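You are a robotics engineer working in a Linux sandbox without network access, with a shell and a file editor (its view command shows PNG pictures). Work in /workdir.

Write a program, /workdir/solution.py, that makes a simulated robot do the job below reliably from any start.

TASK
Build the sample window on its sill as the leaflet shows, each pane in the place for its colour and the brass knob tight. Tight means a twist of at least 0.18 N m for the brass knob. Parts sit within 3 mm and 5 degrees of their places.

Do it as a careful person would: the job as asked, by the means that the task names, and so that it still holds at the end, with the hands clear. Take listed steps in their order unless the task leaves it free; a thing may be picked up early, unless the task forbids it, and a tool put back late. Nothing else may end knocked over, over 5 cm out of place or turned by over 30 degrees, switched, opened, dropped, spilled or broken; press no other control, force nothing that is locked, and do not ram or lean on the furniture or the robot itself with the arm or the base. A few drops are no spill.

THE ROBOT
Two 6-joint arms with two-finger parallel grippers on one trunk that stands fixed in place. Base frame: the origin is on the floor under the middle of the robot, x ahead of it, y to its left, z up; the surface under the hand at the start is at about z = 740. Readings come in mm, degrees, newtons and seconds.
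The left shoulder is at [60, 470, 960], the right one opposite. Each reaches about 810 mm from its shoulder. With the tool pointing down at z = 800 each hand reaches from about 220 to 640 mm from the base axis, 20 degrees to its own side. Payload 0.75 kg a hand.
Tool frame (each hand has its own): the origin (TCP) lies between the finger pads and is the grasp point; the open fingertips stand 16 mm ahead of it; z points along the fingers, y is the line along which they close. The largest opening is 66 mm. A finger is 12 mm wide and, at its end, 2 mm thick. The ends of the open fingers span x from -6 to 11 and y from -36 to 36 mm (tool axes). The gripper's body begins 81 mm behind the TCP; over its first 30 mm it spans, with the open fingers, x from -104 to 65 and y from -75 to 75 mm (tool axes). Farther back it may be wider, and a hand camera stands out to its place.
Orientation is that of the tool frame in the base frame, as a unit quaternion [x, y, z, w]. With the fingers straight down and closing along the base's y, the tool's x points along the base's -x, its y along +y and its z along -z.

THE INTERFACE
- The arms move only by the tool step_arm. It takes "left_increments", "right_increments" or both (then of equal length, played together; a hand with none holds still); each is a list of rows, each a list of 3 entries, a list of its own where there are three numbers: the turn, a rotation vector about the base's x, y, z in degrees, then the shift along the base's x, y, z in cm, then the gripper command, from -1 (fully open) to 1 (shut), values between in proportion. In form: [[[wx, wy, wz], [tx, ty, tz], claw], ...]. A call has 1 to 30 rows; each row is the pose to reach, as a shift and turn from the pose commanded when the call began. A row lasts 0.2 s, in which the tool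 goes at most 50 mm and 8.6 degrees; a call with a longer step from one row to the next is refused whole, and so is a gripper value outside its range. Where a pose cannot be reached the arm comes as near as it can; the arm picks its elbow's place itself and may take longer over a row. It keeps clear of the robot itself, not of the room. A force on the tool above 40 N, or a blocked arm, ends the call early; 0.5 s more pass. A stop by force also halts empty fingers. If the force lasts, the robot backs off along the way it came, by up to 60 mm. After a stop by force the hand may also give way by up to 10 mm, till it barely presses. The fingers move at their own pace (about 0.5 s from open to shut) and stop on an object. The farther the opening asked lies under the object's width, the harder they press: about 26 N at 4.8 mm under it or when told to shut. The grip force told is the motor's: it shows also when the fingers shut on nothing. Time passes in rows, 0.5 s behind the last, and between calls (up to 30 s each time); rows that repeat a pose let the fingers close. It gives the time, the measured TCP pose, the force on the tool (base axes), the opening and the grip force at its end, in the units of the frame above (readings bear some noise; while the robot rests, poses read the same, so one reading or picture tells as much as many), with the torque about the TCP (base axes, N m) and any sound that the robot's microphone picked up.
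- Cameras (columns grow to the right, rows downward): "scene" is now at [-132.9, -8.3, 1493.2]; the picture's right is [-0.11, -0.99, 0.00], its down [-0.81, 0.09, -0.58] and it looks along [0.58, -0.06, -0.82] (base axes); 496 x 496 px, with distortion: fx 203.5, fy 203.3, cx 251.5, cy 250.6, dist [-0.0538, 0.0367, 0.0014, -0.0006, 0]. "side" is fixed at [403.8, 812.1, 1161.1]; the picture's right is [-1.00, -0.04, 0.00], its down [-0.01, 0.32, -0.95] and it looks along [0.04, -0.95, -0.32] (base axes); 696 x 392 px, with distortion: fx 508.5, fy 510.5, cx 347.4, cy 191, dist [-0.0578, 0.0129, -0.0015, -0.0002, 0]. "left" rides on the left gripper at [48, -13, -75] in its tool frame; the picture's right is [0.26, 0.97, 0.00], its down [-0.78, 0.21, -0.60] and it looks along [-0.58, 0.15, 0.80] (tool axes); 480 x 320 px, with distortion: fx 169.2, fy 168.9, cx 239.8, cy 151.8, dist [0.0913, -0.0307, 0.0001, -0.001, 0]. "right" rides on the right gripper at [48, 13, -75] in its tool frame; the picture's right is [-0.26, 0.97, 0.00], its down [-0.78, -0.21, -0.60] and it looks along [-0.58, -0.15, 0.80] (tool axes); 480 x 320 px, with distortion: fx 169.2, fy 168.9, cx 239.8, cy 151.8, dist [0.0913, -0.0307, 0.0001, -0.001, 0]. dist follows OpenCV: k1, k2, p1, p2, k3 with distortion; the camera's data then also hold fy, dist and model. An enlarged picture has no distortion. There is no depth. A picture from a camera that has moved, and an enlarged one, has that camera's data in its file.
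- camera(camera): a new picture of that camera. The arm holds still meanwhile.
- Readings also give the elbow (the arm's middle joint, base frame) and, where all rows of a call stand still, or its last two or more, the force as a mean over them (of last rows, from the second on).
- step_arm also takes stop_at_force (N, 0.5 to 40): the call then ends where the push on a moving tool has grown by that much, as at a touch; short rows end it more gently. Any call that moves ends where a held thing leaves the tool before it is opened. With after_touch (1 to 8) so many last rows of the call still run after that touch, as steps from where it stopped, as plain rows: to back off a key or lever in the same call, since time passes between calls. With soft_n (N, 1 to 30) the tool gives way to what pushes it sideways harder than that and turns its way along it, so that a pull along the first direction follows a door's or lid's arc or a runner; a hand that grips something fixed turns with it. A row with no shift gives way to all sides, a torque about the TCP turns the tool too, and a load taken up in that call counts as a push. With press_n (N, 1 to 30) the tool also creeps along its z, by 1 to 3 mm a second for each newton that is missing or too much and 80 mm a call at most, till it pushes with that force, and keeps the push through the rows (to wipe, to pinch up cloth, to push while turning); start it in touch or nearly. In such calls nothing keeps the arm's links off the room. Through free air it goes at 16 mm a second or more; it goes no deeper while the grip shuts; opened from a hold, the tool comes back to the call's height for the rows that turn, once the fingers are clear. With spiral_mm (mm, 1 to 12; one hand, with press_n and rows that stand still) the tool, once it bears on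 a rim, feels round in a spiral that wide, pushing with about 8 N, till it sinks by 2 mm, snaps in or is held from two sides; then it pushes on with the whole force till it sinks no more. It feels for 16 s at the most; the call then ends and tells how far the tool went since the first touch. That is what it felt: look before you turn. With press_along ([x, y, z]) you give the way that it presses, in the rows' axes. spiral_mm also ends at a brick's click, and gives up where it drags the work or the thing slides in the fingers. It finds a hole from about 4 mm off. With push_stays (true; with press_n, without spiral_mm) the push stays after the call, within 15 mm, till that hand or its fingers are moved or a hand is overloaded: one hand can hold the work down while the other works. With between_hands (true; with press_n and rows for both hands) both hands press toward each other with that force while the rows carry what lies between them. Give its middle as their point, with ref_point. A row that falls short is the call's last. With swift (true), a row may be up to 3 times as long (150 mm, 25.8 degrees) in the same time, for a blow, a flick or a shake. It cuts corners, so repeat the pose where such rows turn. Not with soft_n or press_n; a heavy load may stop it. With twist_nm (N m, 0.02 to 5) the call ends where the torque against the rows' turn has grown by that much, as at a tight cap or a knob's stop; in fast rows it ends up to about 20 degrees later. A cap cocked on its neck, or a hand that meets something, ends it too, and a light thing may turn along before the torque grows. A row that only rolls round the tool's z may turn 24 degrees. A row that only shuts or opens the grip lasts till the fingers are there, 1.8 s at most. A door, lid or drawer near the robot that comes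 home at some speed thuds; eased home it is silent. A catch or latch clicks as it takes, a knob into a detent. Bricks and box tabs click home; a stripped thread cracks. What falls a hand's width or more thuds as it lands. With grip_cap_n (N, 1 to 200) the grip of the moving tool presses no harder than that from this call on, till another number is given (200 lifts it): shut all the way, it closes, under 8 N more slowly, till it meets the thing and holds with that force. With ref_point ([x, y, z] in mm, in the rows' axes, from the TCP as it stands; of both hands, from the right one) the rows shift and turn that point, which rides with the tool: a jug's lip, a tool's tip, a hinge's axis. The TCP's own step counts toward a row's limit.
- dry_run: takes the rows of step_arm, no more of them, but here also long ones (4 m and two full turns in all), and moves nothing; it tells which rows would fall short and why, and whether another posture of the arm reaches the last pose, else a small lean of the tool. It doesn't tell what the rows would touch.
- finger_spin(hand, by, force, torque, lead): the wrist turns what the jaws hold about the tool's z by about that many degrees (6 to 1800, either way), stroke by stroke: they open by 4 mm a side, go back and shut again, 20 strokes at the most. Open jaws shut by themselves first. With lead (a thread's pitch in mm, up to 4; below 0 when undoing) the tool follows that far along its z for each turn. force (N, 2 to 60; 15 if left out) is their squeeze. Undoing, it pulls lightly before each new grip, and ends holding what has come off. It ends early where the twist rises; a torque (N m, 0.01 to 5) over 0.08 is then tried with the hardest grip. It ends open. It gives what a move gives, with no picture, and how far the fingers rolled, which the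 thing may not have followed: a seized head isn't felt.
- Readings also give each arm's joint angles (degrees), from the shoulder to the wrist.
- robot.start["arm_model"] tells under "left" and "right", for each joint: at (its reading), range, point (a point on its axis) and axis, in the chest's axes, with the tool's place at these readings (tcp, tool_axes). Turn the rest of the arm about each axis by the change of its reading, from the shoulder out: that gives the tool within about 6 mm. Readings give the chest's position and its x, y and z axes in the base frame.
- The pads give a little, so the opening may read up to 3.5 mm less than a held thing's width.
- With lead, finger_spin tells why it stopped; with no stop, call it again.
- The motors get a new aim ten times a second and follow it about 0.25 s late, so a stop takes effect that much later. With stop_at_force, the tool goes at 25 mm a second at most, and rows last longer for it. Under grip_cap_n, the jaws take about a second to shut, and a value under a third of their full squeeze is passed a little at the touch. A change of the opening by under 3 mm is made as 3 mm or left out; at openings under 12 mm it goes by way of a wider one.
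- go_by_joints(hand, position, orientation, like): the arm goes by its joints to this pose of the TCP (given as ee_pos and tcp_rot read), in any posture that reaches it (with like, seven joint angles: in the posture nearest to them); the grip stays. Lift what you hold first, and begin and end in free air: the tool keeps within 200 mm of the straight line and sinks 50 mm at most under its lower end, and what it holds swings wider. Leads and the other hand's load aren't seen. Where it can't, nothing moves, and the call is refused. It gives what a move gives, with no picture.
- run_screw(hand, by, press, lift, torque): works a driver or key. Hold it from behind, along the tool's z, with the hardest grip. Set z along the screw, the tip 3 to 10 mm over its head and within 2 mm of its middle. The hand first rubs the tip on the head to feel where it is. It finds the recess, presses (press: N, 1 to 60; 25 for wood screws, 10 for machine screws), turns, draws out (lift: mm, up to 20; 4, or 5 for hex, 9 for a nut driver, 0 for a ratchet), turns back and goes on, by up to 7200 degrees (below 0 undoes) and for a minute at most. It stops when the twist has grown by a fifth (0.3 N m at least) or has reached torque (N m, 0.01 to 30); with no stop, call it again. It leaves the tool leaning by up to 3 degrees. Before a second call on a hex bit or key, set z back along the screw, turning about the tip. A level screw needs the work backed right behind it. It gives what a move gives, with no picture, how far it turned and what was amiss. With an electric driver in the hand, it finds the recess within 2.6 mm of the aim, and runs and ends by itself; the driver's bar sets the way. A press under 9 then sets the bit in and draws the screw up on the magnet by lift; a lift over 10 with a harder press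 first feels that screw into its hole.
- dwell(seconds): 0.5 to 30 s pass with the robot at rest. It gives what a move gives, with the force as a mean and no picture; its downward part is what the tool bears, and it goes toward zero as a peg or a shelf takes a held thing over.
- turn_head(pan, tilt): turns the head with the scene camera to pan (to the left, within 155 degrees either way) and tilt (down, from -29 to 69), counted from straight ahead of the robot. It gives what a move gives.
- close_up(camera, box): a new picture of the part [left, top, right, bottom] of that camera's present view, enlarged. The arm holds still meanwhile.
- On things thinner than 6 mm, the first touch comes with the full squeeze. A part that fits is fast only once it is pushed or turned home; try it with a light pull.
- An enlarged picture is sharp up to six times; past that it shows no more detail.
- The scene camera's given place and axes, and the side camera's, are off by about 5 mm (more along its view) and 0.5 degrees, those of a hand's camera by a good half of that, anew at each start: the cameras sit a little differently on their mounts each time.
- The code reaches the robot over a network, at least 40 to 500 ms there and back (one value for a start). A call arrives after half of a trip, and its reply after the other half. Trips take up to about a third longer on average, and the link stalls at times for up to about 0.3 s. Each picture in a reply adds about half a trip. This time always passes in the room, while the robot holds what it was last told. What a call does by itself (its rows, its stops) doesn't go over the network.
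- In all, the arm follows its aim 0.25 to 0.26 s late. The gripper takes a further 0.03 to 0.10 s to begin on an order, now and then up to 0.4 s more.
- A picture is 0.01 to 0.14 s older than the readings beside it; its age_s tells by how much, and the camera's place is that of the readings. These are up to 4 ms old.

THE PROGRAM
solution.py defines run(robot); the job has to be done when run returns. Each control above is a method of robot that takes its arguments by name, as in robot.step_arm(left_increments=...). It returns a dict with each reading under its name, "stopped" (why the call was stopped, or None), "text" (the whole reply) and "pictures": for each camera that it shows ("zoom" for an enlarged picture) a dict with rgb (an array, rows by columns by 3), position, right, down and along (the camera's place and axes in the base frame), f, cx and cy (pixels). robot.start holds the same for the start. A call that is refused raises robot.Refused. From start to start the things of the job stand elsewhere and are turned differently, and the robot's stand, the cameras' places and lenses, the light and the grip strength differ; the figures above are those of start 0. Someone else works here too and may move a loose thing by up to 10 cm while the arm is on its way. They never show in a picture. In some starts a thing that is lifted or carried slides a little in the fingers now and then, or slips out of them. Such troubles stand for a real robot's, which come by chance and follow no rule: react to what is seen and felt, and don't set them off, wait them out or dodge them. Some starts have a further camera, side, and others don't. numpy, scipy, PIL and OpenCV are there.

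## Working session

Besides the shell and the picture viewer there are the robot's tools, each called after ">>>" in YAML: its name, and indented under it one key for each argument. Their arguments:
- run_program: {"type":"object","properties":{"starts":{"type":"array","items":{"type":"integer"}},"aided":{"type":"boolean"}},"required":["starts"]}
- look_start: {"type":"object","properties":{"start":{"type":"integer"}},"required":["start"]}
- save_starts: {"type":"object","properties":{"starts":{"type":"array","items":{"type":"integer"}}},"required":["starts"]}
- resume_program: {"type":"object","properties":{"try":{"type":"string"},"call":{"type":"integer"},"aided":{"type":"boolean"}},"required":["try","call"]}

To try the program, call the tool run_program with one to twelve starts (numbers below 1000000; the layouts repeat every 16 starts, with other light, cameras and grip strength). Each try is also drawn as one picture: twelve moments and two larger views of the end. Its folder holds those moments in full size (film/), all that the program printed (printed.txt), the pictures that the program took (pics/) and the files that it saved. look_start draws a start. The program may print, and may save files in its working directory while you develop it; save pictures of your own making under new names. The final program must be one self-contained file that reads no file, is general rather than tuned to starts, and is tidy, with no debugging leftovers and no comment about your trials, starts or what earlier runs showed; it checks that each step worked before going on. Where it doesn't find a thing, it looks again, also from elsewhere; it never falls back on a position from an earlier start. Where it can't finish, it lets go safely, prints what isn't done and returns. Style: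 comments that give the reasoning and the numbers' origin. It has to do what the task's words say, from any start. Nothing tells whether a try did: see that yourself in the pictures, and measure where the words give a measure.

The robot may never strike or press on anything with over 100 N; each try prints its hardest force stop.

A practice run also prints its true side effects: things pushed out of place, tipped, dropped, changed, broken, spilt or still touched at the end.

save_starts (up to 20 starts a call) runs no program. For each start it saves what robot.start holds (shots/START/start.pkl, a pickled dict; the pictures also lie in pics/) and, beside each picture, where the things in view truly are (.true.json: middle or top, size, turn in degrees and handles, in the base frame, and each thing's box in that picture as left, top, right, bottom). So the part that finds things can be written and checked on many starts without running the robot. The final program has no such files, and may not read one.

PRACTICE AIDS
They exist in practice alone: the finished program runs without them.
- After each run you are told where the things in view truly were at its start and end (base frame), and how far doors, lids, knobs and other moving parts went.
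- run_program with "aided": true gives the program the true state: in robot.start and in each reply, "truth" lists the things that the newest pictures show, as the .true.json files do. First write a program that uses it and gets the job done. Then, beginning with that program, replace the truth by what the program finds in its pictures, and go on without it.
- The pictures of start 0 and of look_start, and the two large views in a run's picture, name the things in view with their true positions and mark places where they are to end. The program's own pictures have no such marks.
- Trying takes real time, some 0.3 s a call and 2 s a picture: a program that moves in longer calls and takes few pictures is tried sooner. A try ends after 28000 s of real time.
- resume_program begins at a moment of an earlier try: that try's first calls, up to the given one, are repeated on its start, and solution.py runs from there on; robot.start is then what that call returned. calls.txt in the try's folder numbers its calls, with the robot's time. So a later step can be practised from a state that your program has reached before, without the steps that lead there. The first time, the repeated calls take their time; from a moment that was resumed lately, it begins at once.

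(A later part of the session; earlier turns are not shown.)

```bash
cd /workdir && cat src/e_rig.py src/f_find.py
```

```text
# ---------------------------------------------------------------- moving and looking

# Each joint stops this far short of its aim (dry friction), and gravity holds it this far off;
# both were read from slow sweeps. The sag is learnt further from every free move.
FRICTION = np.radians([.17, 1.25, .38, .22, .3, .1])
SAG = np.radians([0, -1.4, -.4, 0, 0, 0])
# Every row that moves lands off by chance, by this much (standard deviation of repeated moves).
SCATTER = spread(.4, .1)
FULL_OPENING = 66


class Setback(Exception):
    """A step did not work out; the job looks again and takes it anew."""


def between(a, b, share):
    """The pose that share of the way from a to b."""
    return a @ nudge(gap(a, b) * share)


class Rig:
    """The robot's controls, in terms of true poses."""

    def __init__(self, robot):
        self.robot, self.world = robot, World()
        self.aim, self.sag = {}, {hand: SAG.copy() for hand in SIDES}
        self.claw, self.bite = dict.fromkeys(SIDES, -1.), dict.fromkeys(SIDES, 0)
        self.lenses, self.astray = robot.start['pictures'], set()
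        self.read(robot.start)
        for hand in SIDES:
            self.aim[hand] = self.world.joints[hand]
            self.world.mount[hand] = inv(forward(hand, self.aim[hand])) @ camera_pose(self.lenses[hand])
        self.world.scene_camera = camera_pose(self.lenses['scene'])

    def read(self, reply):
        self.reply = reply
        for hand in SIDES:
            axes = Rotation.from_quat(reply[hand + '_tcp_rot']).as_matrix()
            self.take_pose(hand, frame(reply[hand + '_ee_pos'], axes))
            self.world.opening[hand] = reply[hand + '_grip_width']

    def take_pose(self, hand, pose):
        q = inverse(hand, pose)
        if not np.isnan(q).any():
            self.world.moved(hand, q)

    def play(self, hand, aims, **options):
        """Sends joint aims as rows. False if the robot cut them short."""
        steps = [self.aim[hand]]
        for aim in aims:
            step = gap(forward(hand, steps[-1]), forward(hand, aim))
            count = int(max(norm(step[:3]) / 45, norm(step[3:]) / (7.5 * DEG))) + 1
            steps += list(np.linspace(steps[-1], aim, count + 1)[1:])
        for first in range(1, len(steps), 30):
            start, rows = forward(hand, self.aim[hand]), []
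            for aim in steps[first:first + 30]:
                pose = forward(hand, aim)
                swing = Rotation.from_matrix(pose[:3, :3] @ start[:3, :3].T).as_rotvec(degrees=True)
                rows.append([swing.tolist(), ((pose - start)[:3, 3] / 10).tolist(), self.claw[hand]])
            self.read(self.robot.step_arm(**{hand + '_increments': rows}, **options))
            self.aim[hand] = aim
            reset, short = 'now the measured' in self.reply['text'], 'out of reach' in self.reply['text']
            cut = self.reply['stopped'] or reset or short
            if cut:
                self.aim[hand] = self.world.joints[hand] + (0 if reset else self.sag[hand])
            if cut and not reset:
                self.astray.add(hand)
            for side in SIDES:
                name = self.world.held(side)
                if name and self.claw[side] == 1 and self.world.opening[side] < self.bite[side] - 2.5:
                    self.world.forget(name)
                    raise Setback(f'the {name} slipped out of the {side} hand')
            if cut:
                return False
        return True

    def glide(self, hand, path, free=True, **options):
        """Follows joint readings, each aim leading by its friction; ends with no joint strained."""
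        aims, last, drive = [], self.world.joints[hand], np.zeros(6)
        for q in path:
            drive = np.clip(drive + (q - last) / (.08 * DEG), -1, 1)
            aims.append(q + self.sag[hand] + FRICTION * drive)
            last = q
        done = self.play(hand, aims + aims[-1:] * 2 + [last + self.sag[hand]], **options)
        if done and free:
            self.sag[hand] += .5 * (np.abs(drive) > .9) * np.clip(last - self.world.joints[hand], -DEG, DEG)
        return done

    def travel(self, hand, corners):
        """Goes through joint readings at up to 30 mm and 6 degrees a row, easing in and out."""
        path = []
        for a, b in zip([self.world.joints[hand]] + corners, corners):
            poses = [forward(hand, q) for q in np.linspace(a, b, 9)]
            steps = np.array([gap(p, q) for p, q in zip(poses, poses[1:])])
            count = int(8 * max(norm(steps[:, :3], 1).max() / 30, norm(steps[:, 3:], 1).max() / (6 * DEG))) + 2
            t = np.arange(1, count + 1) / count
            path += list(a + (b - a) * (t - np.sin(2 * np.pi * t) / (4 * np.pi))[:, None])
        if not self.glide(hand, path):
            raise Setback(f'the {hand} arm was stopped on its way')

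    def slide(self, hand, target, step=8, free=True, start=None, **options):
        """Moves the tool along a straight line to a true pose, step mm a row."""
        start = self.world.pose(hand) if start is None else start
        way = gap(start, target)
        count = int(max(norm(way[:3]) / step, norm(way[3:]) / (step * .4 * DEG))) + 1
        path = [self.world.readings_for(hand, between(start, target, k / count)) for k in range(1, count + 1)]
        if min(map(joint_room, path)) < -2 * DEG:
            raise Setback(f'the {hand} arm cannot reach there')
        return self.glide(hand, path, free, **options)

    def reach(self, hand, target, points, tolerance, step=5):
        """Slides to a pose, and corrects until points of the tool are within tolerance of theirs."""
        for attempt in range(8):
            if not self.slide(hand, target, step):
                break
            miss = apply(self.world.pose(hand), points) - apply(target, points)
            if norm(miss * (1, 1, .6), 1).max() < tolerance * (1 + attempt / 8):
                return
        raise Setback(f'the {hand} hand does not get to its place')

    def swoop(self, hand, target, trim, tips):
        """Rises, then comes down on a pose so that every joint slides in the last row.

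        A row's scatter is a few tenths of a mm only if all joints follow it; with some of them
        stuck it grows to 2 mm. trim: what earlier swoops fell short by. Gives this one's share.
        """
        q, pose = self.world.readings_for(hand, target), target
        scatter = norm([self.world.readings_for(hand, pose @ nudge(d)) - q for d in np.diag(SCATTER)], 0)
        down = q - self.world.readings_for(hand, raised(pose, 1))
        way = np.where(down + scatter * (0, .1, .1, 0, 0, 0) > 0, 1, -1)
        for height in range(4, 20):
            stroke = way * np.maximum(4 * scatter, np.abs(down) * height)
            if (apply(forward(hand, q - stroke), tips) - apply(forward(hand, q), tips))[:, 2].min() > 3:
                break
        aim, slack = q + self.sag[hand] + FRICTION * way + trim, 2 * FRICTION * way
        top = aim - slack - 1.6 * stroke
        self.play(hand, [top, top, top + slack * (0, .5, 0, 0, 0, 0), top + slack * (.5, .9, .5, .5, .5, .5),
                         aim - stroke, aim, aim])
        self.feel(hand)
        return q - self.world.joints[hand]

    def dip(self, hand, depth):
        """One row straight down from a swoop's end, whose joints have no slack left to take up."""
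        q = self.world.joints[hand]
        aim = self.aim[hand] + self.world.readings_for(hand, raised(self.world.pose(hand), -depth)) - q
        self.play(hand, [aim, aim])

    def grip(self, hand, opening, rows=4, **options):
        self.claw[hand], self.bite[hand] = float(np.clip(1 - 2 * opening / FULL_OPENING, -1, 1)), 0
        self.play(hand, [self.aim[hand]] * rows, **options)
        self.bite[hand] = self.world.opening[hand]

    def jump(self, hand, pose):
        """Goes by joints to a pose as read; after that the commanded pose is known exactly."""
        q, sign = inverse(hand, pose), -SIDES[hand]
        like = np.insert(np.degrees(q) * [sign, 1, 1, sign, 1, sign], 2, 0)
        self.read(self.robot.go_by_joints(hand=hand, position=pose[:3, 3].tolist(), like=like.tolist(),
                                          orientation=Rotation.from_matrix(pose[:3, :3]).as_quat().tolist()))
        self.aim[hand] = q
        self.astray.discard(hand)

    def pixels(self, camera, points):
        """Where points fall in the camera's own, distorted picture, and which of them it shows."""
        lens = self.lenses[camera]
        seen = apply(inv(self.world.camera(camera)[0]), points)
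        flat = seen[:, :2] / np.maximum(seen[:, 2:], 1)
        r2 = np.minimum((flat ** 2).sum(1, keepdims=True), 2.5)
        k1, k2 = lens.get('dist', (0, 0))[:2]
        pixels = flat * (1 + k1 * r2 + k2 * r2 ** 2) * lens['f'] + [lens['cx'], lens['cy']]
        return pixels, (seen[:, 2] > 10) & (pixels > 0).all(1) & (pixels < lens['rgb'].shape[1::-1]).all(1)

    def shoot(self, camera, points=None, margin=0):
        """A close-up of some points and margin mm round them (None if out of view), or of all."""
        size = np.array(self.lenses[camera]['rgb'].shape[1::-1])
        low, high = np.zeros(2), size
        if points is not None:
            shifts = np.vstack([np.zeros(3), np.eye(3), -np.eye(3)]) * margin
            pixels, shown = self.pixels(camera, (np.reshape(points, (-1, 1, 3)) + shifts).reshape(-1, 3))
            if not shown.any():
                return None
            low, high = pixels[shown].min(0), pixels[shown].max(0)
        span = size * np.clip(((high - low) / size).max(), 1 / 6, 1)  # sharp up to six times
        corner = np.clip((low + high - span) / 2, 0, size - span)
        reply = self.robot.close_up(camera=camera, box=np.round(np.r_[corner, corner + span]).astype(int).tolist())
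        picture = dict(reply['pictures']['zoom'], camera=camera)
        if camera in SIDES:
            self.take_pose(camera, camera_pose(picture) @ inv(self.world.mount[camera]))
        return dict(picture, joints=dict(self.world.joints), opening=dict(self.world.opening))

    def feel(self, hand):
        """Reads the hand's pose from a picture, which gives it with less noise than a move does."""
        self.shoot(hand)

    def shots(self, *views):
        """Close-ups, each given as shoot's arguments."""
        return [picture for picture in (self.shoot(*view) for view in views) if picture]


# ---------------------------------------------------------------- finding things

# Each material's colour against the table's, as in OPPONENTS: mean and spread of its lit and of
# its shaded faces, measured in pictures under different lights.
TONES = {'table': [((0, 0, 0), (.12, .015, .012)), ((-.3, .01, 0), (.25, .03, .02))],
         'white': [((.55, .03, .015), (.15, .03, .02)), ((-.05, .06, .01), (.3, .025, .015)),
                   ((.55, -.08, .07), (.15, .05, .04))],  # overexposed under warm light
         'wood': [((-.07, .32, .03), (.15, .04, .02)), ((-.7, .29, .02), (.25, .05, .025))],
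         'brass': [((-.1, .35, .125), (.4, .07, .03))], 'red': [((-.4, .45, -.25), (.45, .12, .06))],
         'bronze': [((-.35, .3, .03), (.15, .12, .025))], 'green': [((-.22, .08, .18), (.15, .12, .03))],
         'blue': [((-.15, -.18, -.06), (.13, .1, .03))], 'frosted': [((.33, .025, 0), (.1, .025, .015))],
         'dark': [((-1, .1, .01), (.45, .15, .03))]}
TONES['glass'] = [mode for tint in OPACITY for mode in TONES[tint]]
ANY_TONE = .1  # density of a colour that belongs to none of them (print, glints, edges)
# Heights of the things' origins over the table as they stand on it.
STANDING = {'leaflet': 0, 'level': 0, 'sill': 30, 'post block': 28, 'pane block': 20, 'rail': 9, 'bar': 8, 'knob': 0}
SLOTS = {'post block': [frame((0, y, 0)) for y in (-70, 0, 70)],
         'pane block': [frame((0, y, 21)) for y in (-75, -25, 25, 75)]}
LOADS = {'post block': ('near stile', 'mullion', 'far stile'), 'pane block': tuple(OPACITY)}
# What is seen of the pane block is mostly its panes, in any order; the posts differ by their pins.
GUISES = {**SHAPES, 'leaflet': [loft([(pm(210), (-96, -95), 0), (pm(210), (73, 74), 245)], 'white')],
          'post block': SHAPES['post block'] + [box(pm(13), pm(12, y), (0, POST), 'white') for y in (-70, 0, 70)],
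          'pane block': [box(pm(65), (-100, -75), (-20, 0), 'wood')]
          + [box(pm(55), pm(2.5, y), (0, 57), 'glass') for y in (-75, -25, 25, 75)]
          + [box(pm(5, x), (-75, 100), (-20, 0), 'wood') for x in (-60, 60)]}
MARKS = {**SHAPES, 'stile': SHAPES['stile'][3:4], 'mullion': SHAPES['mullion'][3:4]}


class Skin:
    """Points spread evenly over a shape's outer faces, with normals, materials and area each."""

    def __init__(self, solids, count):
        rng, solids = np.random.default_rng(0), [s for s in solids if s.stuff in TONES]
        hulls = [ConvexHull(s.corners) for s in solids]
        triangles = np.vstack([h.points[h.simplices] for h in hulls])
        owners = np.concatenate([[list(TONES).index(s.stuff)] * len(h.simplices) for s, h in zip(solids, hulls)])
        areas = norm(np.cross(triangles[:, 1] - triangles[:, 0], triangles[:, 2] - triangles[:, 0]), 1) / 2
        k = np.searchsorted(np.cumsum(areas), (np.arange(count) + .5) / count * areas.sum())
        points = (rng.dirichlet(np.ones(3), count)[..., None] * triangles[k]).sum(1)
        normals = np.vstack([h.equations[:, :3] for h in hulls])[k]
        outer = ~np.any([(np.c_[points + .5 * normals, np.ones(count)] @ s.planes.T < 0).all(1) for s in solids], 0)
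        self.points, self.normals, self.stuffs, self.area = points[outer], normals[outer], owners[k][outer], areas.sum() / count


class Sight:
    """A picture held against the known scene: how much likelier each pixel is for each material."""

    def __init__(self, world, picture, fine):
        self.picture = picture
        self.shrink = shrink = 1 if fine or picture['f'] < 400 else 2
        self.camera = world.camera(picture['camera'], picture['joints'])[0]
        self.size = np.array(picture['rgb'].shape[1::-1]) // shrink
        small = cv2.resize(picture['rgb'].astype(np.float32), tuple(self.size.tolist()), interpolation=cv2.INTER_AREA)
        self.ways = rays(picture, self.camera, (np.indices(self.size[::-1]).reshape(2, -1).T[:, ::-1] + .5) * shrink - .5)
        scene = world.scene(picture)
        self.depth, piece = cast(scene, self.camera[:3, 3], self.ways)[:2]
        known = np.array([list(TONES).index(s.stuff if s.stuff in TONES else 'dark') for _, _, s in scene] + [-1])[piece]
        tones = np.log(small.reshape(-1, 3) + 6) @ OPPONENTS
        # The table fills most of where it is expected, so its median gives exposure and cast.
        self.usable = (known == 0).sum() > 300
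        tones -= np.median(tones[known == 0], 0) if self.usable else 0
        self.brightness = tones[:, 0]
        densities = [sum(np.exp(-.5 * (((tones - mean) / size) ** 2).sum(1)) / np.prod(size) for mean, size in modes)
                     / len(modes) / (2 * np.pi) ** 1.5 for modes in TONES.values()]
        self.likely = np.log1p(np.array(densities) / ANY_TONE)
        self.gain = self.likely - np.where(known < 0, 3, self.likely[known, np.arange(len(known))])
        self.beyond = known < 0

    def index(self, points):
        """The pixel of each point, and whether it shows there: in view and behind nothing known."""
        pixels = np.floor((project(self.picture, self.camera, points) + .5) / self.shrink)
        shown = ((pixels >= 0) & (pixels < self.size)).all(-1)
        index = np.where(shown, pixels[..., 1] * self.size[0] + pixels[..., 0], 0).astype(int)
        return index, shown & (norm(points - self.camera[:3, 3], -1) < self.depth[index] + 12)

    def groove(self, pose):
        """How much darker a post at this pose is where its groove should be, on top and down the side."""
        facing = apply(inv(pose), self.camera[:3, 3])[0] > 100
        line = np.array([(10, 0, POST)] * 2 + [(13, 0, z) for z in (110, 120, 130, 140) if facing])
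        index, shown = self.index(apply(pose, line + np.array([(0, -7.5, 0), (0, 0, 0), (0, 7.5, 0)])[:, None]))
        return ((.5, -1, .5) @ self.brightness[index] - .2) @ shown.all(0)

    def hints(self, stuff, height):
        """Where pixels of this material that nothing known explains meet a level plane."""
        chosen = (self.gain[stuff] > 2) & (self.ways[:, 2] < -.1) & (~self.beyond | (height > TABLE + 100))
        along = (height - self.camera[2, 3]) / self.ways[chosen, 2]
        return (self.camera[:3, 3] + along[:, None] * self.ways[chosen])[along < self.depth[chosen] + 12]


def judge(sights, skin, poses):
    """For a thing at each pose: its gain summed over its solid angle, that angle, and the share shown."""
    axes, sums, views = poses[:, :3, :3].transpose(0, 2, 1), 0, 0
    points, normals = skin.points @ axes + poses[:, None, :3, 3], skin.normals @ axes
    for sight in sights:
        back = sight.camera[:3, 3] - points
        index, shown = sight.index(points)
        distance = norm(back, 2)
        facing = np.maximum((normals * back).sum(2), 0) / distance * shown
        angle = facing * skin.area / distance ** 2
        sums = sums + np.array([angle * sight.gain[skin.stuffs, index], angle, facing / len(skin.points)])
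        views = views + (facing > 0)
    return (sums / np.maximum(views, 1)).sum(2) if sights else np.zeros((3, len(poses)))


def first_of_each(cells):
    return np.sort(np.unique(cells, axis=0, return_index=True)[1])


class Finder:
    """Finds things by the colours that they would give the pictures; the edge fit then refines."""

    def __init__(self, world):
        self.world = world

    def sights(self, pictures, fine=False):
        return [s for s in (Sight(self.world, p, fine) for p in pictures) if s.usable]

    def table(self, pictures):
        """Measures the table top as the largest patch of its colour, and notes spots free on it."""
        cells = np.stack(np.meshgrid(np.arange(170, 1200, 10), np.arange(-900, 901, 10), [TABLE], indexing='ij'), -1)[:, :, 0]
        bare = np.zeros(cells.shape[:2], bool)
        for sight in self.sights(pictures):
            index, shown = sight.index(cells)
            bare |= shown & (sight.likely[0, index] > 6.5)
        patches = ndimage.label(ndimage.binary_opening(bare, np.ones((3, 3))))[0]
        top = patches == 1 + np.bincount(patches.ravel(), minlength=2)[1:].argmax()
        if top.sum() < 1000:
            raise Setback('the table is not in sight')
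        xs, ys = cells[top.sum(1) > 20, 0, 0], cells[0, top.sum(0) > 15, 1]
        self.world.table = box((xs[0], xs[-1]), (ys[0], ys[-1]), (TABLE - 20, TABLE), 'table')
        spots = cells[::3, ::4][ndimage.binary_erosion(top, np.ones((5, 5)))[::3, ::4], :2]
        self.world.free_spots = sorted(spots[norm(spots - (300, 0), 1) < 350], key=lambda p: norm(p - (300, 0)))

    def search(self, name, pictures, rests, guise, ghosts=()):
        """Gain and likeliest pose of an unknown thing on the table; (0, None) if nothing is like it.

        rests: the ways that it may lie, each within a quarter turn; guise: its (pose, solid) pieces;
        ghosts: poses at which it only seemed to be.
        """
        rng, sights, solids = self.world.rng, self.sights(pictures), [Solid(apply(p, s.corners), s.stuff) for p, s in guise]
        rough, fine, found, table = Skin(solids, 150), Skin(solids, 700), [], self.world.table
        stuff = np.bincount(rough.stuffs).argmax()

        def poses(states, rest):
            out = np.tile(np.eye(4), (len(states), 1, 1))
            out[:, :3, :3] = Rotation.from_rotvec(states[:, 2:] * (0, 0, 1)).as_matrix()
            out[:, :2, 3], out[:, 2, 3] = states[:, :2], TABLE
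            return out @ rest

        # The leaflet's white margin would pass for a bar, so the obstacles' feet are shunned as well.
        shunned = [(pose, s.half[:2] + 35) for _, pose, s in self.world.pieces(OBSTACLES & set(self.world.carrier))]
        shunned += [(pose, 40) for pose in ghosts]

        def allowed(states):
            places = np.c_[states[:, :2], np.full(len(states), TABLE)]
            good = (np.abs(places - table.middle)[:, :2] < table.half[:2] + 5).all(1)
            for pose, half in shunned:
                good &= (np.abs(apply(inv(pose), places)[:, :2]) > half).any(1)
            return states[good]

        for rest in rests:
            points = apply(rest, rough.points[rough.stuffs == stuff])
            hints = np.vstack([np.zeros((0, 3))] + [s.hints(stuff, TABLE + points[:, 2].mean()) for s in sights])[:, :2]
            hints = rng.permutation(allowed(hints))
            hints = hints[first_of_each(hints // (np.ptp(points, axis=0).max() / 20 + 3))][:500]
            if not len(hints):
                continue
            states = np.array([(*p, yaw) for p in hints for yaw in np.radians(np.arange(-85, 90, 180 if name == 'knob' else 10))])
            for size in (12, 8, 5, 3, 2, 1.5, 1, 0):
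                states = states[np.argsort(-judge(sights, rough if size > 4 else fine, poses(states, rest))[0])]
                best = states[first_of_each(states / (1, 1, DEG) // (2 * size + .1))[:30]]
                states = np.vstack([best, np.repeat(best, 10, 0) + rng.normal(size=(10 * len(best), 3)) * size * (1, 1, .6 * DEG)])
                states = allowed(states)
            found.append((*judge(sights, fine, poses(best[:1], rest))[:, 0], poses(best[:1], rest)[0]))
        gain, angle, share, pose = max(found, key=lambda f: f[0], default=(0, 0, 0, None))
        print('   search', name, round(gain / (angle + 1e-9), 1), round(share, 2))
        # Things in plain view gain 3 to 6 a pixel, and show a quarter of their skin.
        return (gain, pose) if gain > 1.8 * angle and share > .08 else (0, None)

    def find(self, names, pictures):
        """Enters in the estimate those of these unknown things that the pictures show.

        The one that explains most goes first, so that no small thing is seen in a large one.
        """
        gains, ghosts = dict.fromkeys(names, np.inf), {name: [] for name in names}
        while gains:
            name = max(gains, key=gains.get)
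            # Half a turn changes no thing's look, so its own y is taken to point away from the robot.
            rests = [frame((0, 0, STANDING[PARTS[name]])) @ turn('z', -np.pi / 2)]
            gains[name], pose = self.search(name, pictures, rests, [(np.eye(4), s) for s in GUISES[PARTS[name]]], ghosts[name])
            if pose is None or gains[name] == max(gains.values()):
                ghosts[name].append(pose)
                if pose is None or self.enter(name, pose, pictures) or len(ghosts[name]) > 2:
                    del gains[name]

    def stayed(self, name, pictures):
        """Fits the estimate to pictures, and tells whether a thing on the table is where it was.

        Its colours may show it elsewhere; then the place where more of its edges match is kept.
        """
        world, before, was = self.world, self.world.snapshot(), self.world.pose(name)
        count, share = world.absorb(pictures).get(name, (0, 0))
        kept = world.snapshot()
        guise = [(inv(was) @ pose, s) for _, pose, s in world.pieces([name, *world.load_of(name)])]
        world.forget(name)
        pose = self.search(name, pictures, [frame((0, 0, was[2, 3] - TABLE), was[:3, :3])], guise)[1]
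        if pose is None and count > 10 and share < .45:
            return False
        if pose is not None:
            world.restore(before)
            self.stand(name, pose)
            if world.absorb(pictures).get(name, (0, 0))[1] > max(share + .06, .45):
                print('   MOVED', name, share, gap(was, world.pose(name)) / spread(1, 1))
                return norm(gap(was, world.pose(name)) / spread(8, 1e3 if name == 'knob' else 6)) < 1
        world.restore(kept)
        return True

    def stand(self, name, pose):
        """Enters a thing as lying on the table, which leaves only its place and yaw in doubt."""
        self.world.put(name, None, pose, np.full(6, 1e-3))
        self.world.loosen(name, spread((4, 4, .4), (.15, .15, 3)), frame(axes=pose[:3, :3].T))

    def enter(self, name, pose, pictures):
        """Fits a found thing's edges, or, if they are not there, drops it again and gives False."""
        world, before = self.world, self.world.snapshot()
        self.stand(name, pose)
        if name in LOADS:
            self.load(name, pictures)
        elif name in OBSTACLES:
            world.absorb(pictures, [name])
        elif world.absorb(pictures).get(name, (0, 0))[1] < (.4 if name == 'knob' else .55):
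            print('   dropped', name)
            world.restore(before)
        return name in world.carrier

    def load(self, block, pictures):
        """Tells which part stands in which of a block's slots, and which way the stiles' grooves face."""
        world, names, sights = self.world, LOADS[block], self.sights(pictures, True)
        slots = world.pose(block) @ np.array(SLOTS[block])
        gains = np.array([judge(sights, Skin(MARKS[PARTS[n]], 500), slots)[0] for n in names])
        order = max(itertools.permutations(range(len(names))), key=lambda o: gains[range(len(names)), o].sum())
        for name, k in zip(names, order):
            world.put(name, block, SLOTS[block][k], spread((.6, .6, .3), (.7, .7, 1)))
        world.absorb(pictures)
        for name in set(names) & set(STILES):
            ways, sights = (np.eye(4), turn('z', np.pi)), self.sights(pictures, True)
            print('   groove',np.array([sum(s.groove(world.pose(name) @ way) for s in sights) for way in ways]))
            way = max(ways, key=lambda way: sum(s.groove(world.pose(name) @ way) for s in sights))
            world.put(name, block, world.relative[name] @ way, spread((.6, .6, .3), (.7, .7, 1)))
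```

```bash
cd /workdir && cat src/g_plan.py dev/t_a.py dev/mk.sh
```

```text
# ---------------------------------------------------------------- planning

PAD = 8       # the pads bear on a part this far ahead of the tool's origin
TIP = 16      # and the fingers end this far ahead of it
LEEWAY = 8    # room between each open finger and the part as the hand comes
LET_GO = 4    # the same as it leaves
BACK = 45     # length of the straight way in and out, and of the lift off a support
HOVER = 38    # a part is brought this far over its guides; the stud stands 30 over the posts
PARKED = {hand: pointing((340, 450 * side, 1100), -55 * DEG * side, 30 * DEG) for hand, side in SIDES.items()}


class Grip:
    """A way to hold a part: the tool's pose in the part's frame, and the width between the pads.

    like: the grip that it amounts to, if the part is round or is turned square by the pads.
    """

    def __init__(self, pose, width, like=None):
        self.pose, self.width, self.like = pose, width, like or self


def grips_round(points, closings, step=10):
    """Grips at these points for each (heading of the closing line, width), from all round."""
    return [Grip(backed(frame(point) @ turn('z', heading + flip) @ turn('y', np.pi - lean), PAD), width)
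            for point in points for heading, width in closings for flip in (0, np.pi)
            for lean in np.radians(np.arange(-180, 180, step))]


POST_GRIPS = grips_round([(0, 0, z) for z in (35, 60, 85, 110, 132)], [(0, 24), (np.pi / 2, 26)])
PANE_GRIPS = grips_round([(x, 0, z) for x in (-42, -21, 0, 21, 42) for z in (-28, 0, 28)
                          if z or abs(x) > 40], [(0, 5)])
TURNING_GRIPS, HIGH_GRIPS = ([Grip(backed(frame((0, 0, z)) @ turn('y', np.pi - lean * DEG), PAD), 27.4)
                              for lean in range(-70, 71, 5)] for z in (16, 20))
KNOB_GRIPS = TURNING_GRIPS + HIGH_GRIPS
ROUND = [turn('z', a * DEG) for a in range(0, 360, 15)]
GRIPS = {'stile': POST_GRIPS, 'mullion': POST_GRIPS, **{tint: PANE_GRIPS for tint in OPACITY},
         'bar': grips_round([(x, 0, z) for x in (-34, -17, 0, 17, 34) for z in (-6, 8)], [(0, 20)], 5),
         'rail': grips_round([(x, 0, z) for x in range(-100, 101, 20) for z in (-4, 4)], [(0, 28)]),
         'knob': KNOB_GRIPS + [Grip(way @ g.pose, g.width, g) for g in KNOB_GRIPS for way in ROUND[1:]]}
# Where a part may change hands: over the table's near edge, upright or turned any way.
MEETINGS = np.array([frame(place, axes) for place in ((330, 0, 1000), (400, 0, 1030), (310, 70, 1010), (310, -70, 1010))
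                     for axes in [way[:3, :3] for way in ROUND] + list(Rotation.random(500, 0).as_matrix())])


def part_boxes(name):
    """Boxes round a part in its own frame."""
    if name == 'leaflet':
        return Boxes.of([(frame((0, -10, 122)) @ turn('x', -35 * DEG), box(pm(215), pm(12), pm(155), 'white'))])
    return Boxes.of((np.eye(4), s) for s in SHAPES[PARTS[name]])


def middle_of(name):
    boxes = part_boxes(name)
    return np.average(boxes.middle, 0, boxes.half.prod(1))


class Seat:
    """A place in the window: its pose, and how a part goes down into it.

    entry: height over the place at which the part meets its guides; leading: the points that
    meet them; play: how far off these may be; most_fall: greatest height from which the guides
    bring the part home by themselves; bite: how deep it has to be to be surely in them.
    """

    def __init__(self, sill, relative, entry, leading, play, most_fall=0, bite=3.5):
        self.relative, self.pose, self.play = relative, sill @ relative, np.array(play)
        self.entry, self.leading, self.most_fall, self.bite = entry, np.array(leading, float), most_fall, bite


# Heights over the sill's top, stacked from its groove's floor, 72 mm panes and the bar's web.
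LOWER_PANE = 32
BAR = LOWER_PANE + 36 + 4.5
UPPER_PANE = BAR + 4.5 + 36
RAIL_TOP = POST + 18
THREAD = 6  # set on the stud, the knob rests this far over the rail: six turns of 1 mm
LEFT_BAY, RIGHT_BAY = -PITCH / 2, PITCH / 2
WINDOW = Boxes.of([(np.eye(4), box(pm(155), pm(25), (0, RAIL_TOP + 15), 'white'))])

# The leaflet's steps 2 to 7: what goes where (x and z on the sill; x runs to the robot's right).
STEPS = [(('mullion',), 0, 0), (STILES, -PITCH, 0), (STILES, PITCH, 0),
         (('bronze',), RIGHT_BAY, LOWER_PANE), (('frosted',), LEFT_BAY, LOWER_PANE),
         (BARS, LEFT_BAY, BAR), (BARS, RIGHT_BAY, BAR),
         (('green',), RIGHT_BAY, UPPER_PANE), (('blue',), LEFT_BAY, UPPER_PANE),
         (('rail',), 0, POST + 9),
         (('knob',), 0, RAIL_TOP + THREAD)]


def seats_for(sill, name, x, z):
    """The seats at this place in the sill's frame, one for each way round that the part fits."""
    kind, place = PARTS[name], frame((x, 0, z))
    both = place, place @ turn('z', np.pi)
    if kind in ('stile', 'mullion'):
        return [Seat(sill, p, TENON, [(0, 0, -TENON)], (.8, .8)) for p in ([both[x > 0]] if x else both)]
    if kind == 'knob':
        return [Seat(sill, place @ way, STUD - 18 - THREAD, [(0, 0, 0)], (.6, .6)) for way in ROUND]
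    half, play = {'rail': (9, (.6, .6)), 'bar': (8, (.8, .5))}.get(kind, (36, (.8, .5)))
    leading = [(k, 0, -half) for k in ((-PITCH, 0, PITCH) if kind == 'rail' else pm(55))]
    entry = STUD if kind == 'rail' else POST - z + half
    most_fall = {'rail': 0, 'bar': entry - 8}.get(kind, entry - 40)
    return [Seat(sill, p, entry, leading, play, most_fall, 6 if kind == 'bar' else 3.5) for p in both]


class Planner:
    """Chooses grips, hand-overs, pushes and paths that are in reach and clear of all that is known."""
    BODY = {hand: Boxes.of((np.eye(4), s) for s in HAND_BODY + [LENS_BOX[hand]]) for hand in SIDES}
    DECK = Boxes.of([(np.eye(4), DECK)])
    LINKS = {k: Boxes.of([(np.eye(4), s)]) for k, s in ARM_LINKS.items()}

    def __init__(self, world):
        self.world, self.finger_boxes, self.usable = world, {}, {}
        self.dare = 0    # margins (mm, degrees) that are given up where nothing else goes
        self.tried = []  # (hand, tool pose) used in this step; after a setback others are preferred

    def fingers(self, opening):
        opening = round(min(opening, FULL_OPENING))
        if opening not in self.finger_boxes:
            self.finger_boxes[opening] = Boxes.of(fingers(np.eye(4), opening, FINGER_BLOCKS))
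        return self.finger_boxes[opening]

    def hand(self, hand, opening):
        return self.BODY[hand] + self.fingers(opening)

    def arm(self, hand, q, tip):
        """The arm's boxes at these readings; tip: the boxes that ride with the tool."""
        frames = self.world.bent_chain(hand, q)[0]
        return sum((link.at(frames[k]) for k, link in self.LINKS.items()), tip.at(frames[6]))

    def loaded(self, hand):
        """The hand as it is, with what it holds."""
        boxes, name = self.hand(hand, self.world.opening[hand]), self.world.held(hand)
        return boxes + part_boxes(name).at(self.world.relative[name]) if name else boxes

    def room(self, *without):
        """Boxes of the furniture and of the parts that no hand holds."""
        names = [n for n, carrier in self.world.carrier.items() if n not in without and carrier not in SIDES]
        return sum((part_boxes(n).at(self.world.pose(n)) for n in names),
                   Boxes.of((np.eye(4), s) for s in (TABLE_TOP, DECK)))

    def strain(self, hand, poses, easy=25):
        """A cost for coming within easy degrees of a joint's end at these tool poses; None beyond."""
        if joint_room(inverse(hand, np.array(poses))).min() < 0:
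            return None
        readings = [self.world.readings_for(hand, pose) for pose in poses]
        least = min(map(joint_room, readings)) / DEG
        if least < 4 - self.dare:
            return None
        # The robot refuses poses that, as read, bring the hand within some 15 mm of its deck.
        if any(self.BODY[hand].at(forward(hand, q)).clearance(self.DECK, 20) < 18 - self.dare for q in readings):
            return None
        return 1.5 * max(0, 1 - least / easy) ** 2

    def grudge(self, hand, tool):
        return sum(3 * np.exp(-norm(gap(pose, tool) / spread(30, 30)) ** 2) for its, pose in self.tried if its == hand)

    def clear(self, hand, pose, opening, room, body=6, tips=1.5):
        """Whether the hand is clear at a pose; the fingers may come closer than the rest."""
        if self.fingers(opening).at(pose).clearance(room, tips) < tips - self.dare:
            return False
        forearm = self.LINKS[2].at(chain(hand, inverse(hand, pose))[2])
        return (self.BODY[hand].at(pose) + forearm).clearance(room, body) >= body

    def grips(self, name):
        """The part's grips at which it is clear of the gripper's body, for each hand."""
        kind = PARTS[name]
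        if kind not in self.usable:
            boxes = part_boxes(name)
            self.usable[kind] = [(hand, g) for hand in SIDES for g in GRIPS[kind]
                                 if self.BODY[hand].at(g.pose).clearance(boxes, 5) >= 5]
        return self.usable[kind]

    def burden(self, name, grip, pose):
        """A cost for a part that hangs off to one side of the pads, and for a leaning tool."""
        tool = pose @ grip.pose
        lever = apply(pose, middle_of(name)) - apply(tool, (0, 0, PAD))
        return (norm(lever[:2]) / 35) ** 2 + (np.arccos(np.clip(-tool[2, 2], -1, 1)) / (65 * DEG)) ** 2

    def pick_cost(self, name, hand, grip, pose, room):
        tool = pose @ grip.pose
        ways = [tool, backed(tool, BACK / 2), backed(tool, BACK), raised(tool, BACK / 2), raised(tool, BACK)]
        if tool[2, 2] > .1 or joint_room(inverse(hand, np.array(ways))).min() < 0:
            return None
        if not all(self.clear(hand, p, grip.width + 2 * LEEWAY, room) for p in ways):
            return None
        strain = self.strain(hand, ways[::2])
        return None if strain is None else strain + self.burden(name, grip, pose) + self.grudge(hand, tool)

    def place_cost(self, name, hand, grip, seat, room):
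        """Cost of seating a part with this grip, and the height from which it is left to slide."""
        tool = seat.pose @ grip.pose
        heights = np.r_[np.arange(seat.entry + HOVER, seat.most_fall, -15), np.arange(seat.most_fall, 0, -2), 0]
        if tool[2, 2] > .1 or joint_room(inverse(hand, raised(tool, heights[0]))) < 0:
            return None
        opening, fall = grip.width + 2 * LET_GO, np.inf
        for height in heights:
            pose = raised(tool, height)
            if (joint_room(inverse(hand, pose)) < (6 - self.dare) * DEG or not self.clear(hand, pose, opening, room, 5)
                    or self.fingers(grip.width - 1).at(pose).clearance(room) < 2.5 - self.dare / 2):
                break
            fall = height
        if fall > seat.most_fall:
            return None
        ways = [backed(raised(tool, fall), d) for d in (0, BACK / 2, BACK)]
        # Fine moves go astray near a stretched elbow or a straight wrist, so the entry needs more room.
        strains = self.strain(hand, ways + [raised(tool, heights[0])]), self.strain(hand, [raised(tool, seat.entry)], 45)
        if None in strains or not all(self.clear(hand, p, opening, room, 5) for p in ways):
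            return None
        camera = inv(raised(tool, seat.entry) @ self.world.mount[hand])
        seen = apply(camera, apply(raised(seat.pose, seat.entry), seat.leading))
        hidden = np.mean((np.abs(seen[:, :2]) > seen[:, 2:] * (1.3, .85)).any(1))
        cost = strains[0] + 2 * strains[1] + 2 * self.burden(name, grip, seat.pose) + self.grudge(hand, tool)
        return cost + hidden + fall / 15, fall

    def fall(self, hand, name, seat):
        """The height at which the part, as it is held now, has to be let go."""
        grip = Grip(inv(self.world.relative[name]), self.world.opening[hand] + 1)
        for self.dare in range(self.dare, 5, 2):
            found = self.place_cost(name, hand, grip, seat, self.room(name))
            if found:
                return found[1]
        raise Setback(f'the {name} cannot be seated as it is held')

    def picks(self, name, pose, room):
        """(cost, hand, grip) of the ways to take a part that lies at this pose, the best first."""
        for grips in self.grips(name), self.askew(name, pose, room):
            costs = [(cost, hand, g) for hand, g in grips if (cost := self.pick_cost(name, hand, g, pose, room)) is not None]
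            if costs:
                return sorted(((cost + abs(g.width - g.like.width) / 8, hand, g) for cost, hand, g in costs), key=lambda c: c[0])
        return []

    def askew(self, name, pose, room):
        """Grips that come at a bar or rail off square, rolled or skewed, for where no other reaches."""
        if PARTS[name] in ('bar', 'rail'):
            skews = [('x', -12), ('x', 12)] + [('z', angle) for angle in (-15, 15, -30, 30, -45, 45)]
            for (axis, angle), (hand, grip) in itertools.product(skews, self.grips(name)):
                point, angle = frame(apply(grip.pose, (0, 0, PAD))), angle * DEG
                spin = point @ turn(axis, angle) @ inv(point)
                if (pose @ grip.pose)[2, 2] < 0 and part_boxes(name).at(raised(pose @ spin, 6)).clearance(room, 2) >= 2:
                    yield hand, Grip(spin @ grip.pose, grip.width / np.cos(angle) + 16 * np.tan(abs(angle)), grip)  # pads: 16 mm

    def places(self, name, seats, among):
        """(cost, hand, grip, seat, fall) of the ways to seat a part, the best first."""
        room = self.room(name)
        costs = ((self.place_cost(name, hand, g, seat, room), hand, g, seat) for hand, g in among for seat in seats)
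        return sorted(((c[0], hand, g, seat, c[1]) for c, hand, g, seat in costs if c), key=lambda c: c[0])

    def handover(self, name, starts, places, limit):
        """The cheapest route under limit on which the part changes hands in the air, or None."""
        poses, room, eases = MEETINGS @ frame(-middle_of(name)), self.room(name), {}

        def ease(hand, grip):
            """Per meeting: degrees of room in the joints, less some for a tilted or levering load."""
            if (hand, grip) not in eases:
                tools = poses @ grip.pose
                least = np.minimum(*(joint_room(inverse(hand, backed(tools, d))) for d in (0, BACK))) / DEG
                lever = norm((tools @ (0, 0, PAD, 1) - MEETINGS[:, :, 3])[:, :2], 1)
                eases[hand, grip] = np.where(least > 12, np.minimum(least, 35) - lever / 4 + 5 * (poses[:, 2, 2] - 1), -np.inf)
            return eases[hand, grip]

        pairs = ((a[0] + b[0] + 2, *a[1:], *b[1:3]) for a in starts for b in places if a[1] != b[1])
        for cost, giver, first, taker, taken in sorted((p for p in pairs if p[0] < limit), key=lambda p: p[0]):
            given = first.like
            if norm((given.pose - taken.pose) @ (0, 0, PAD, 1)) < 35 or norm((given.pose - taken.pose) @ (0, 0, -100, 1)) < 130:
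                continue
            both = np.minimum(ease(giver, given), ease(taker, taken))
            giving, taking = self.hand(giver, given.width + 2 * LET_GO), self.hand(taker, taken.width + 2 * LEEWAY)
            if both.max() < 5 or any(giving.at(backed(given.pose, out)).clearance(taking.at(backed(taken.pose, back)), 12) < 12
                                     for out, back in ((0, 0), (0, BACK / 2), (BACK / 2, 0), (0, BACK), (BACK, 0))):
                continue
            for k in np.argsort(-both)[:min(8, (both >= 5).sum())]:
                tools = [(hand, backed(poses[k] @ g.pose, d)) for hand, g in ((giver, given), (taker, taken)) for d in (0, BACK)]
                arms = [self.arm(hand, inverse(hand, tool), self.BODY[hand]) for hand, tool in tools[::2]]
                if (arms[0].clearance(arms[1], 20) >= 20 and part_boxes(name).at(poses[k]).clearance(room, 20) >= 20
                        and all(self.clear(hand, tool, FULL_OPENING, room, 20, 20) for hand, tool in tools)):
                    return cost, giver, first, ('pass', poses[k], taken)
        return None

    def stopover(self, name, starts, places, room, limit):
        """The cheapest route under limit on which the part is laid on a free spot and taken anew."""
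        boxes, best, tried = part_boxes(name), None, 0
        wide, low = Boxes(boxes.middle, boxes.axes, boxes.half + (20, 20, 0)), (boxes.middle - boxes.half)[:, 2].min()
        for spot, way in itertools.product(self.world.free_spots, ROUND[::2]):
            if not starts or not places or starts[0][0] + places[0][0] + 3 >= limit or best and tried > 150:
                break
            pose = frame((*spot, TABLE - low)) @ way
            if wide.at(raised(pose, 3)).clearance(room, 2) < 2:
                continue
            tried += 1
            puts = ((cost + more, hand, g) for cost, hand, g in starts[:15]
                    if (more := self.pick_cost(name, hand, g.like, pose, room)) is not None)
            gets = (cost + more for cost, hand, g, _, _ in places[:15] for spun in ROUND[::2 if name == 'knob' else 24]
                    if (more := self.pick_cost(name, hand, g, pose @ spun, room)) is not None)
            put = next(puts, None)
            cost = put[0] + next(gets, np.inf) + 3 if put else np.inf
            if cost < limit:
                limit, best = cost, (cost, *put[1:], ('rest', pose))
        return best

    def starts(self, name, room):
        """The ways to take a part, or the grip in which it is held already."""
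        holder = self.world.carrier[name]
        if holder not in SIDES:
            return self.picks(name, self.world.pose(name), room)
        return [(0, holder, Grip(inv(self.world.relative[name]), self.world.opening[holder] + 1))]

    def route(self, name, seats):
        """How a part gets to its seat: cost, first hand and grip, and what that hand then does.

        A hand-over costs as much as a slide of 30 mm, a stop on the table half as much again.
        """
        room = self.room(name)
        starts = self.starts(name, room)
        places = self.places(name, seats, [(hand, g) for hand, g in self.grips(name) if g.like is g]) if starts else []
        direct = self.places(name, seats, [starts[0][1:]]) if self.world.carrier[name] in SIDES else places
        first = {(hand, g.like): (cost, g) for cost, hand, g in starts[::-1]}
        best = min(((first[hand, g][0] + cost, hand, first[hand, g][1], ('seat', seat, fall))
                    for cost, hand, g, seat, fall in direct if (hand, g) in first), key=lambda r: r[0], default=(np.inf,))
        best = self.handover(name, starts, places, best[0]) or best
        if PARTS[name] in ('bar', 'rail', 'knob'):
            best = self.stopover(name, starts, places, room, best[0]) or best
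        return best if len(best) > 1 else None

    def fetch(self, name, seats):
        """A route to a free spot for a part that the built window would hide or cut off, else None."""
        room, sill = self.room(name), self.world.pose('sill')
        later = room + WINDOW.at(sill)
        along, behind, _ = apply(inv(sill), self.world.pose(name)[:3, 3])
        if not (behind > 0 and abs(along) < 200) and self.picks(name, self.world.pose(name), later):
            return None
        places = self.places(name, seats, [(hand, g) for hand, g in self.grips(name) if g.like is g])
        return self.stopover(name, self.starts(name, room), places, later, np.inf)

    def pull(self, block):
        """How to draw a block nearer if a part in it is out of reach: handle, hand, grip and shift.

        The handle is its nearest part; pulled by that, the block follows like a trailer.
        """
        world, here = self.world, self.world.pose(block)
        load = sorted(world.load_of(block), key=lambda n: world.relative[n][1, 3])
        bare, rest = self.room(*PARTS), self.room(block, *load)

        def easy(shift, most):
            picks = (self.picks(name, frame(shift) @ world.pose(name), bare) for name in load[::-1])
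            return all(p and p[0][0] < most for p in picks)

        if len(load) < 2 or easy(np.zeros(3), 2.5):
            return None
        boxes = sum((part_boxes(n).at(world.relative[n]) for n in load), part_boxes(block))
        handles = self.picks(load[0], world.pose(load[0]), self.room(load[0]))
        for length, angle in itertools.product(range(20, 130, 10), (0, -15, 15, -30, 30)):
            shift = (here @ turn('z', angle * DEG))[:3, 1] * -length
            if all(boxes.at(raised(frame(k * shift) @ here, 9)).clearance(rest, 8) >= 8 for k in (.5, 1)) and easy(shift, 1.2):
                for _, hand, grip in handles:
                    if self.pick_cost(load[0], hand, grip, frame(shift) @ world.pose(load[0]), rest) is not None:
                        return load[0], hand, grip, shift
        return None

    def push(self, block, shift):
        """Hand and tool pose at which both open fingertips touch the side that faces away from shift."""
        here, half, room = self.world.pose(block), SHAPES[block][0].half, self.room(block)
        inward = max((here[:3, k] * sign for k in (0, 1) for sign in (1, -1)), key=lambda way: way @ shift)
        tip = (here[:3, 3] - inward * (np.abs(inward @ here[:3, :3]) @ half + 3)) * (1, 1, 0) + (0, 0, TABLE + 11)
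        options = []
        for hand, tilt, roll in itertools.product(SIDES, (5, 15, 25, 35, 45, 55), (0, np.pi)):
            tool = backed(pointing(tip, np.arctan2(inward[1], inward[0]), tilt * DEG) @ turn('z', roll), TIP)
            ways = [backed(tool, BACK), tool, frame(shift) @ tool, backed(frame(shift) @ tool, BACK)]
            strain = self.strain(hand, ways)
            if strain is not None and all(self.clear(hand, p, FULL_OPENING, room) for p in ways):
                options.append((strain + tilt / 100, hand, tool))
        return min(options, key=lambda o: o[0])[1:] if options else None

    def strokes(self, knob):
        """The best way to turn the knob on its stud: hand, grip, first and last heading; or None.

        The stud is mostly out of reach from straight above, so the leaning tool swings round it.
        """
        room, found = self.room('knob'), []
        for hand, grip in itertools.product(SIDES, TURNING_GRIPS):
            if grip.pose[2, 2] > -.45:
                continue
            run, last = [], None
            for heading in np.radians(np.arange(360, -365, -5)):
                tool = frame(knob) @ turn('z', heading) @ grip.pose
                q = inverse(hand, tool)
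                fine = (joint_room(q) > 8 * DEG and q[2] > 36 * DEG and joint_room(inverse(hand, backed(tool, BACK))) > 4 * DEG
                        and self.clear(hand, tool, grip.width + 2 * LEEWAY, room, 6, 3))
                if not fine or run and np.abs(q - last).max() > 20 * DEG:
                    if len(run) > 4:
                        found.append((hand, grip, run[0], run[-1]))
                    run = []
                if fine:
                    run, last = run + [heading], q
        return max(found, key=lambda s: s[2] - s[3], default=None)

    def path(self, hand, target):
        """Joint readings through which the hand gets to a pose with its load, or None."""
        world, other = self.world, OTHER[hand]
        start, goal, tip = world.joints[hand], world.readings_for(hand, target), self.loaded(hand)
        if joint_room(goal) < 0:
            return None
        room = self.room() + self.DECK.at(frame((8, 0, 8))) + self.arm(other, world.joints[other], self.loaded(other))
        ends = [(world.pose(hand)[:3, 3], self.arm(hand, start, tip).clearance(room)),
                (target[:3, 3], self.arm(hand, goal, tip).clearance(room))]

        def free(a, b):
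            # Soft joints stray up to 15 mm on the way; near an end, its own room must do.
            for q in np.linspace(a, b, int(np.abs(b - a).max() / (1.5 * DEG)) + 3)[1:]:
                place = forward(hand, q)[:3, 3]
                needed = min(18, *(clear - 1 + max(0, norm(place - end) - 20) / 6 for end, clear in ends))
                if self.arm(hand, q, tip).clearance(room, needed) < needed:
                    return False
            return True

        def aside(q, scale):
            pose = forward(hand, q)
            shift = scale * (world.rng.normal(size=3) * 50 + (-20, 20 * SIDES[hand], 70))
            return inverse(hand, frame(shift) @ backed(pose, scale * world.rng.uniform(0, 60)))

        if free(start, goal):
            return [goal]
        for scale in np.linspace(.3, 2.5, 120):
            a, b = aside(start, scale), aside(goal, scale)
            if min(joint_room(a), joint_room(b)) > 3 * DEG and free(start, a) and free(goal, b) and free(a, b):
                return [b, goal] if free(start, b) else [a, goal] if free(a, goal) else [a, b, goal]
        return None

import traceback
def run(robot):
    tap = Tap(robot); TAP[0] = tap
    try:
        if STATE: job = load_state(tap, STATE)
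        else:
            job = Job(tap); job.wake(); job.at = 0
        for k, step in enumerate(job.steps()):
            if k < job.at: continue
            if k >= UPTO: break
            job.at = k; save_state(job, tap, '%02d' % k); job.attempt(*step)
        save_state(job, tap, 'end')
    except Exception: traceback.print_exc(file=__import__('sys').stdout)
    dump(tap); print('\n' * 3000)
#!/bin/bash
# usage: mk.sh tail upto [state.pkl]
cd /workdir; python3 - "$2" "$3" > /tmp/state.py <<'P'
import sys,zlib,base64,pickle
print('UPTO =',sys.argv[1])
if sys.argv[2]:
    b=open(sys.argv[2],'rb').read(); print('STATE =',repr(base64.b64encode(zlib.compress(b)).decode())); print('call',pickle.loads(b)['call'],file=sys.stderr)
else: print('STATE = None')
P
dev/build.sh dev/devtools.py dev/layouts.py /tmp/state.py $1
```

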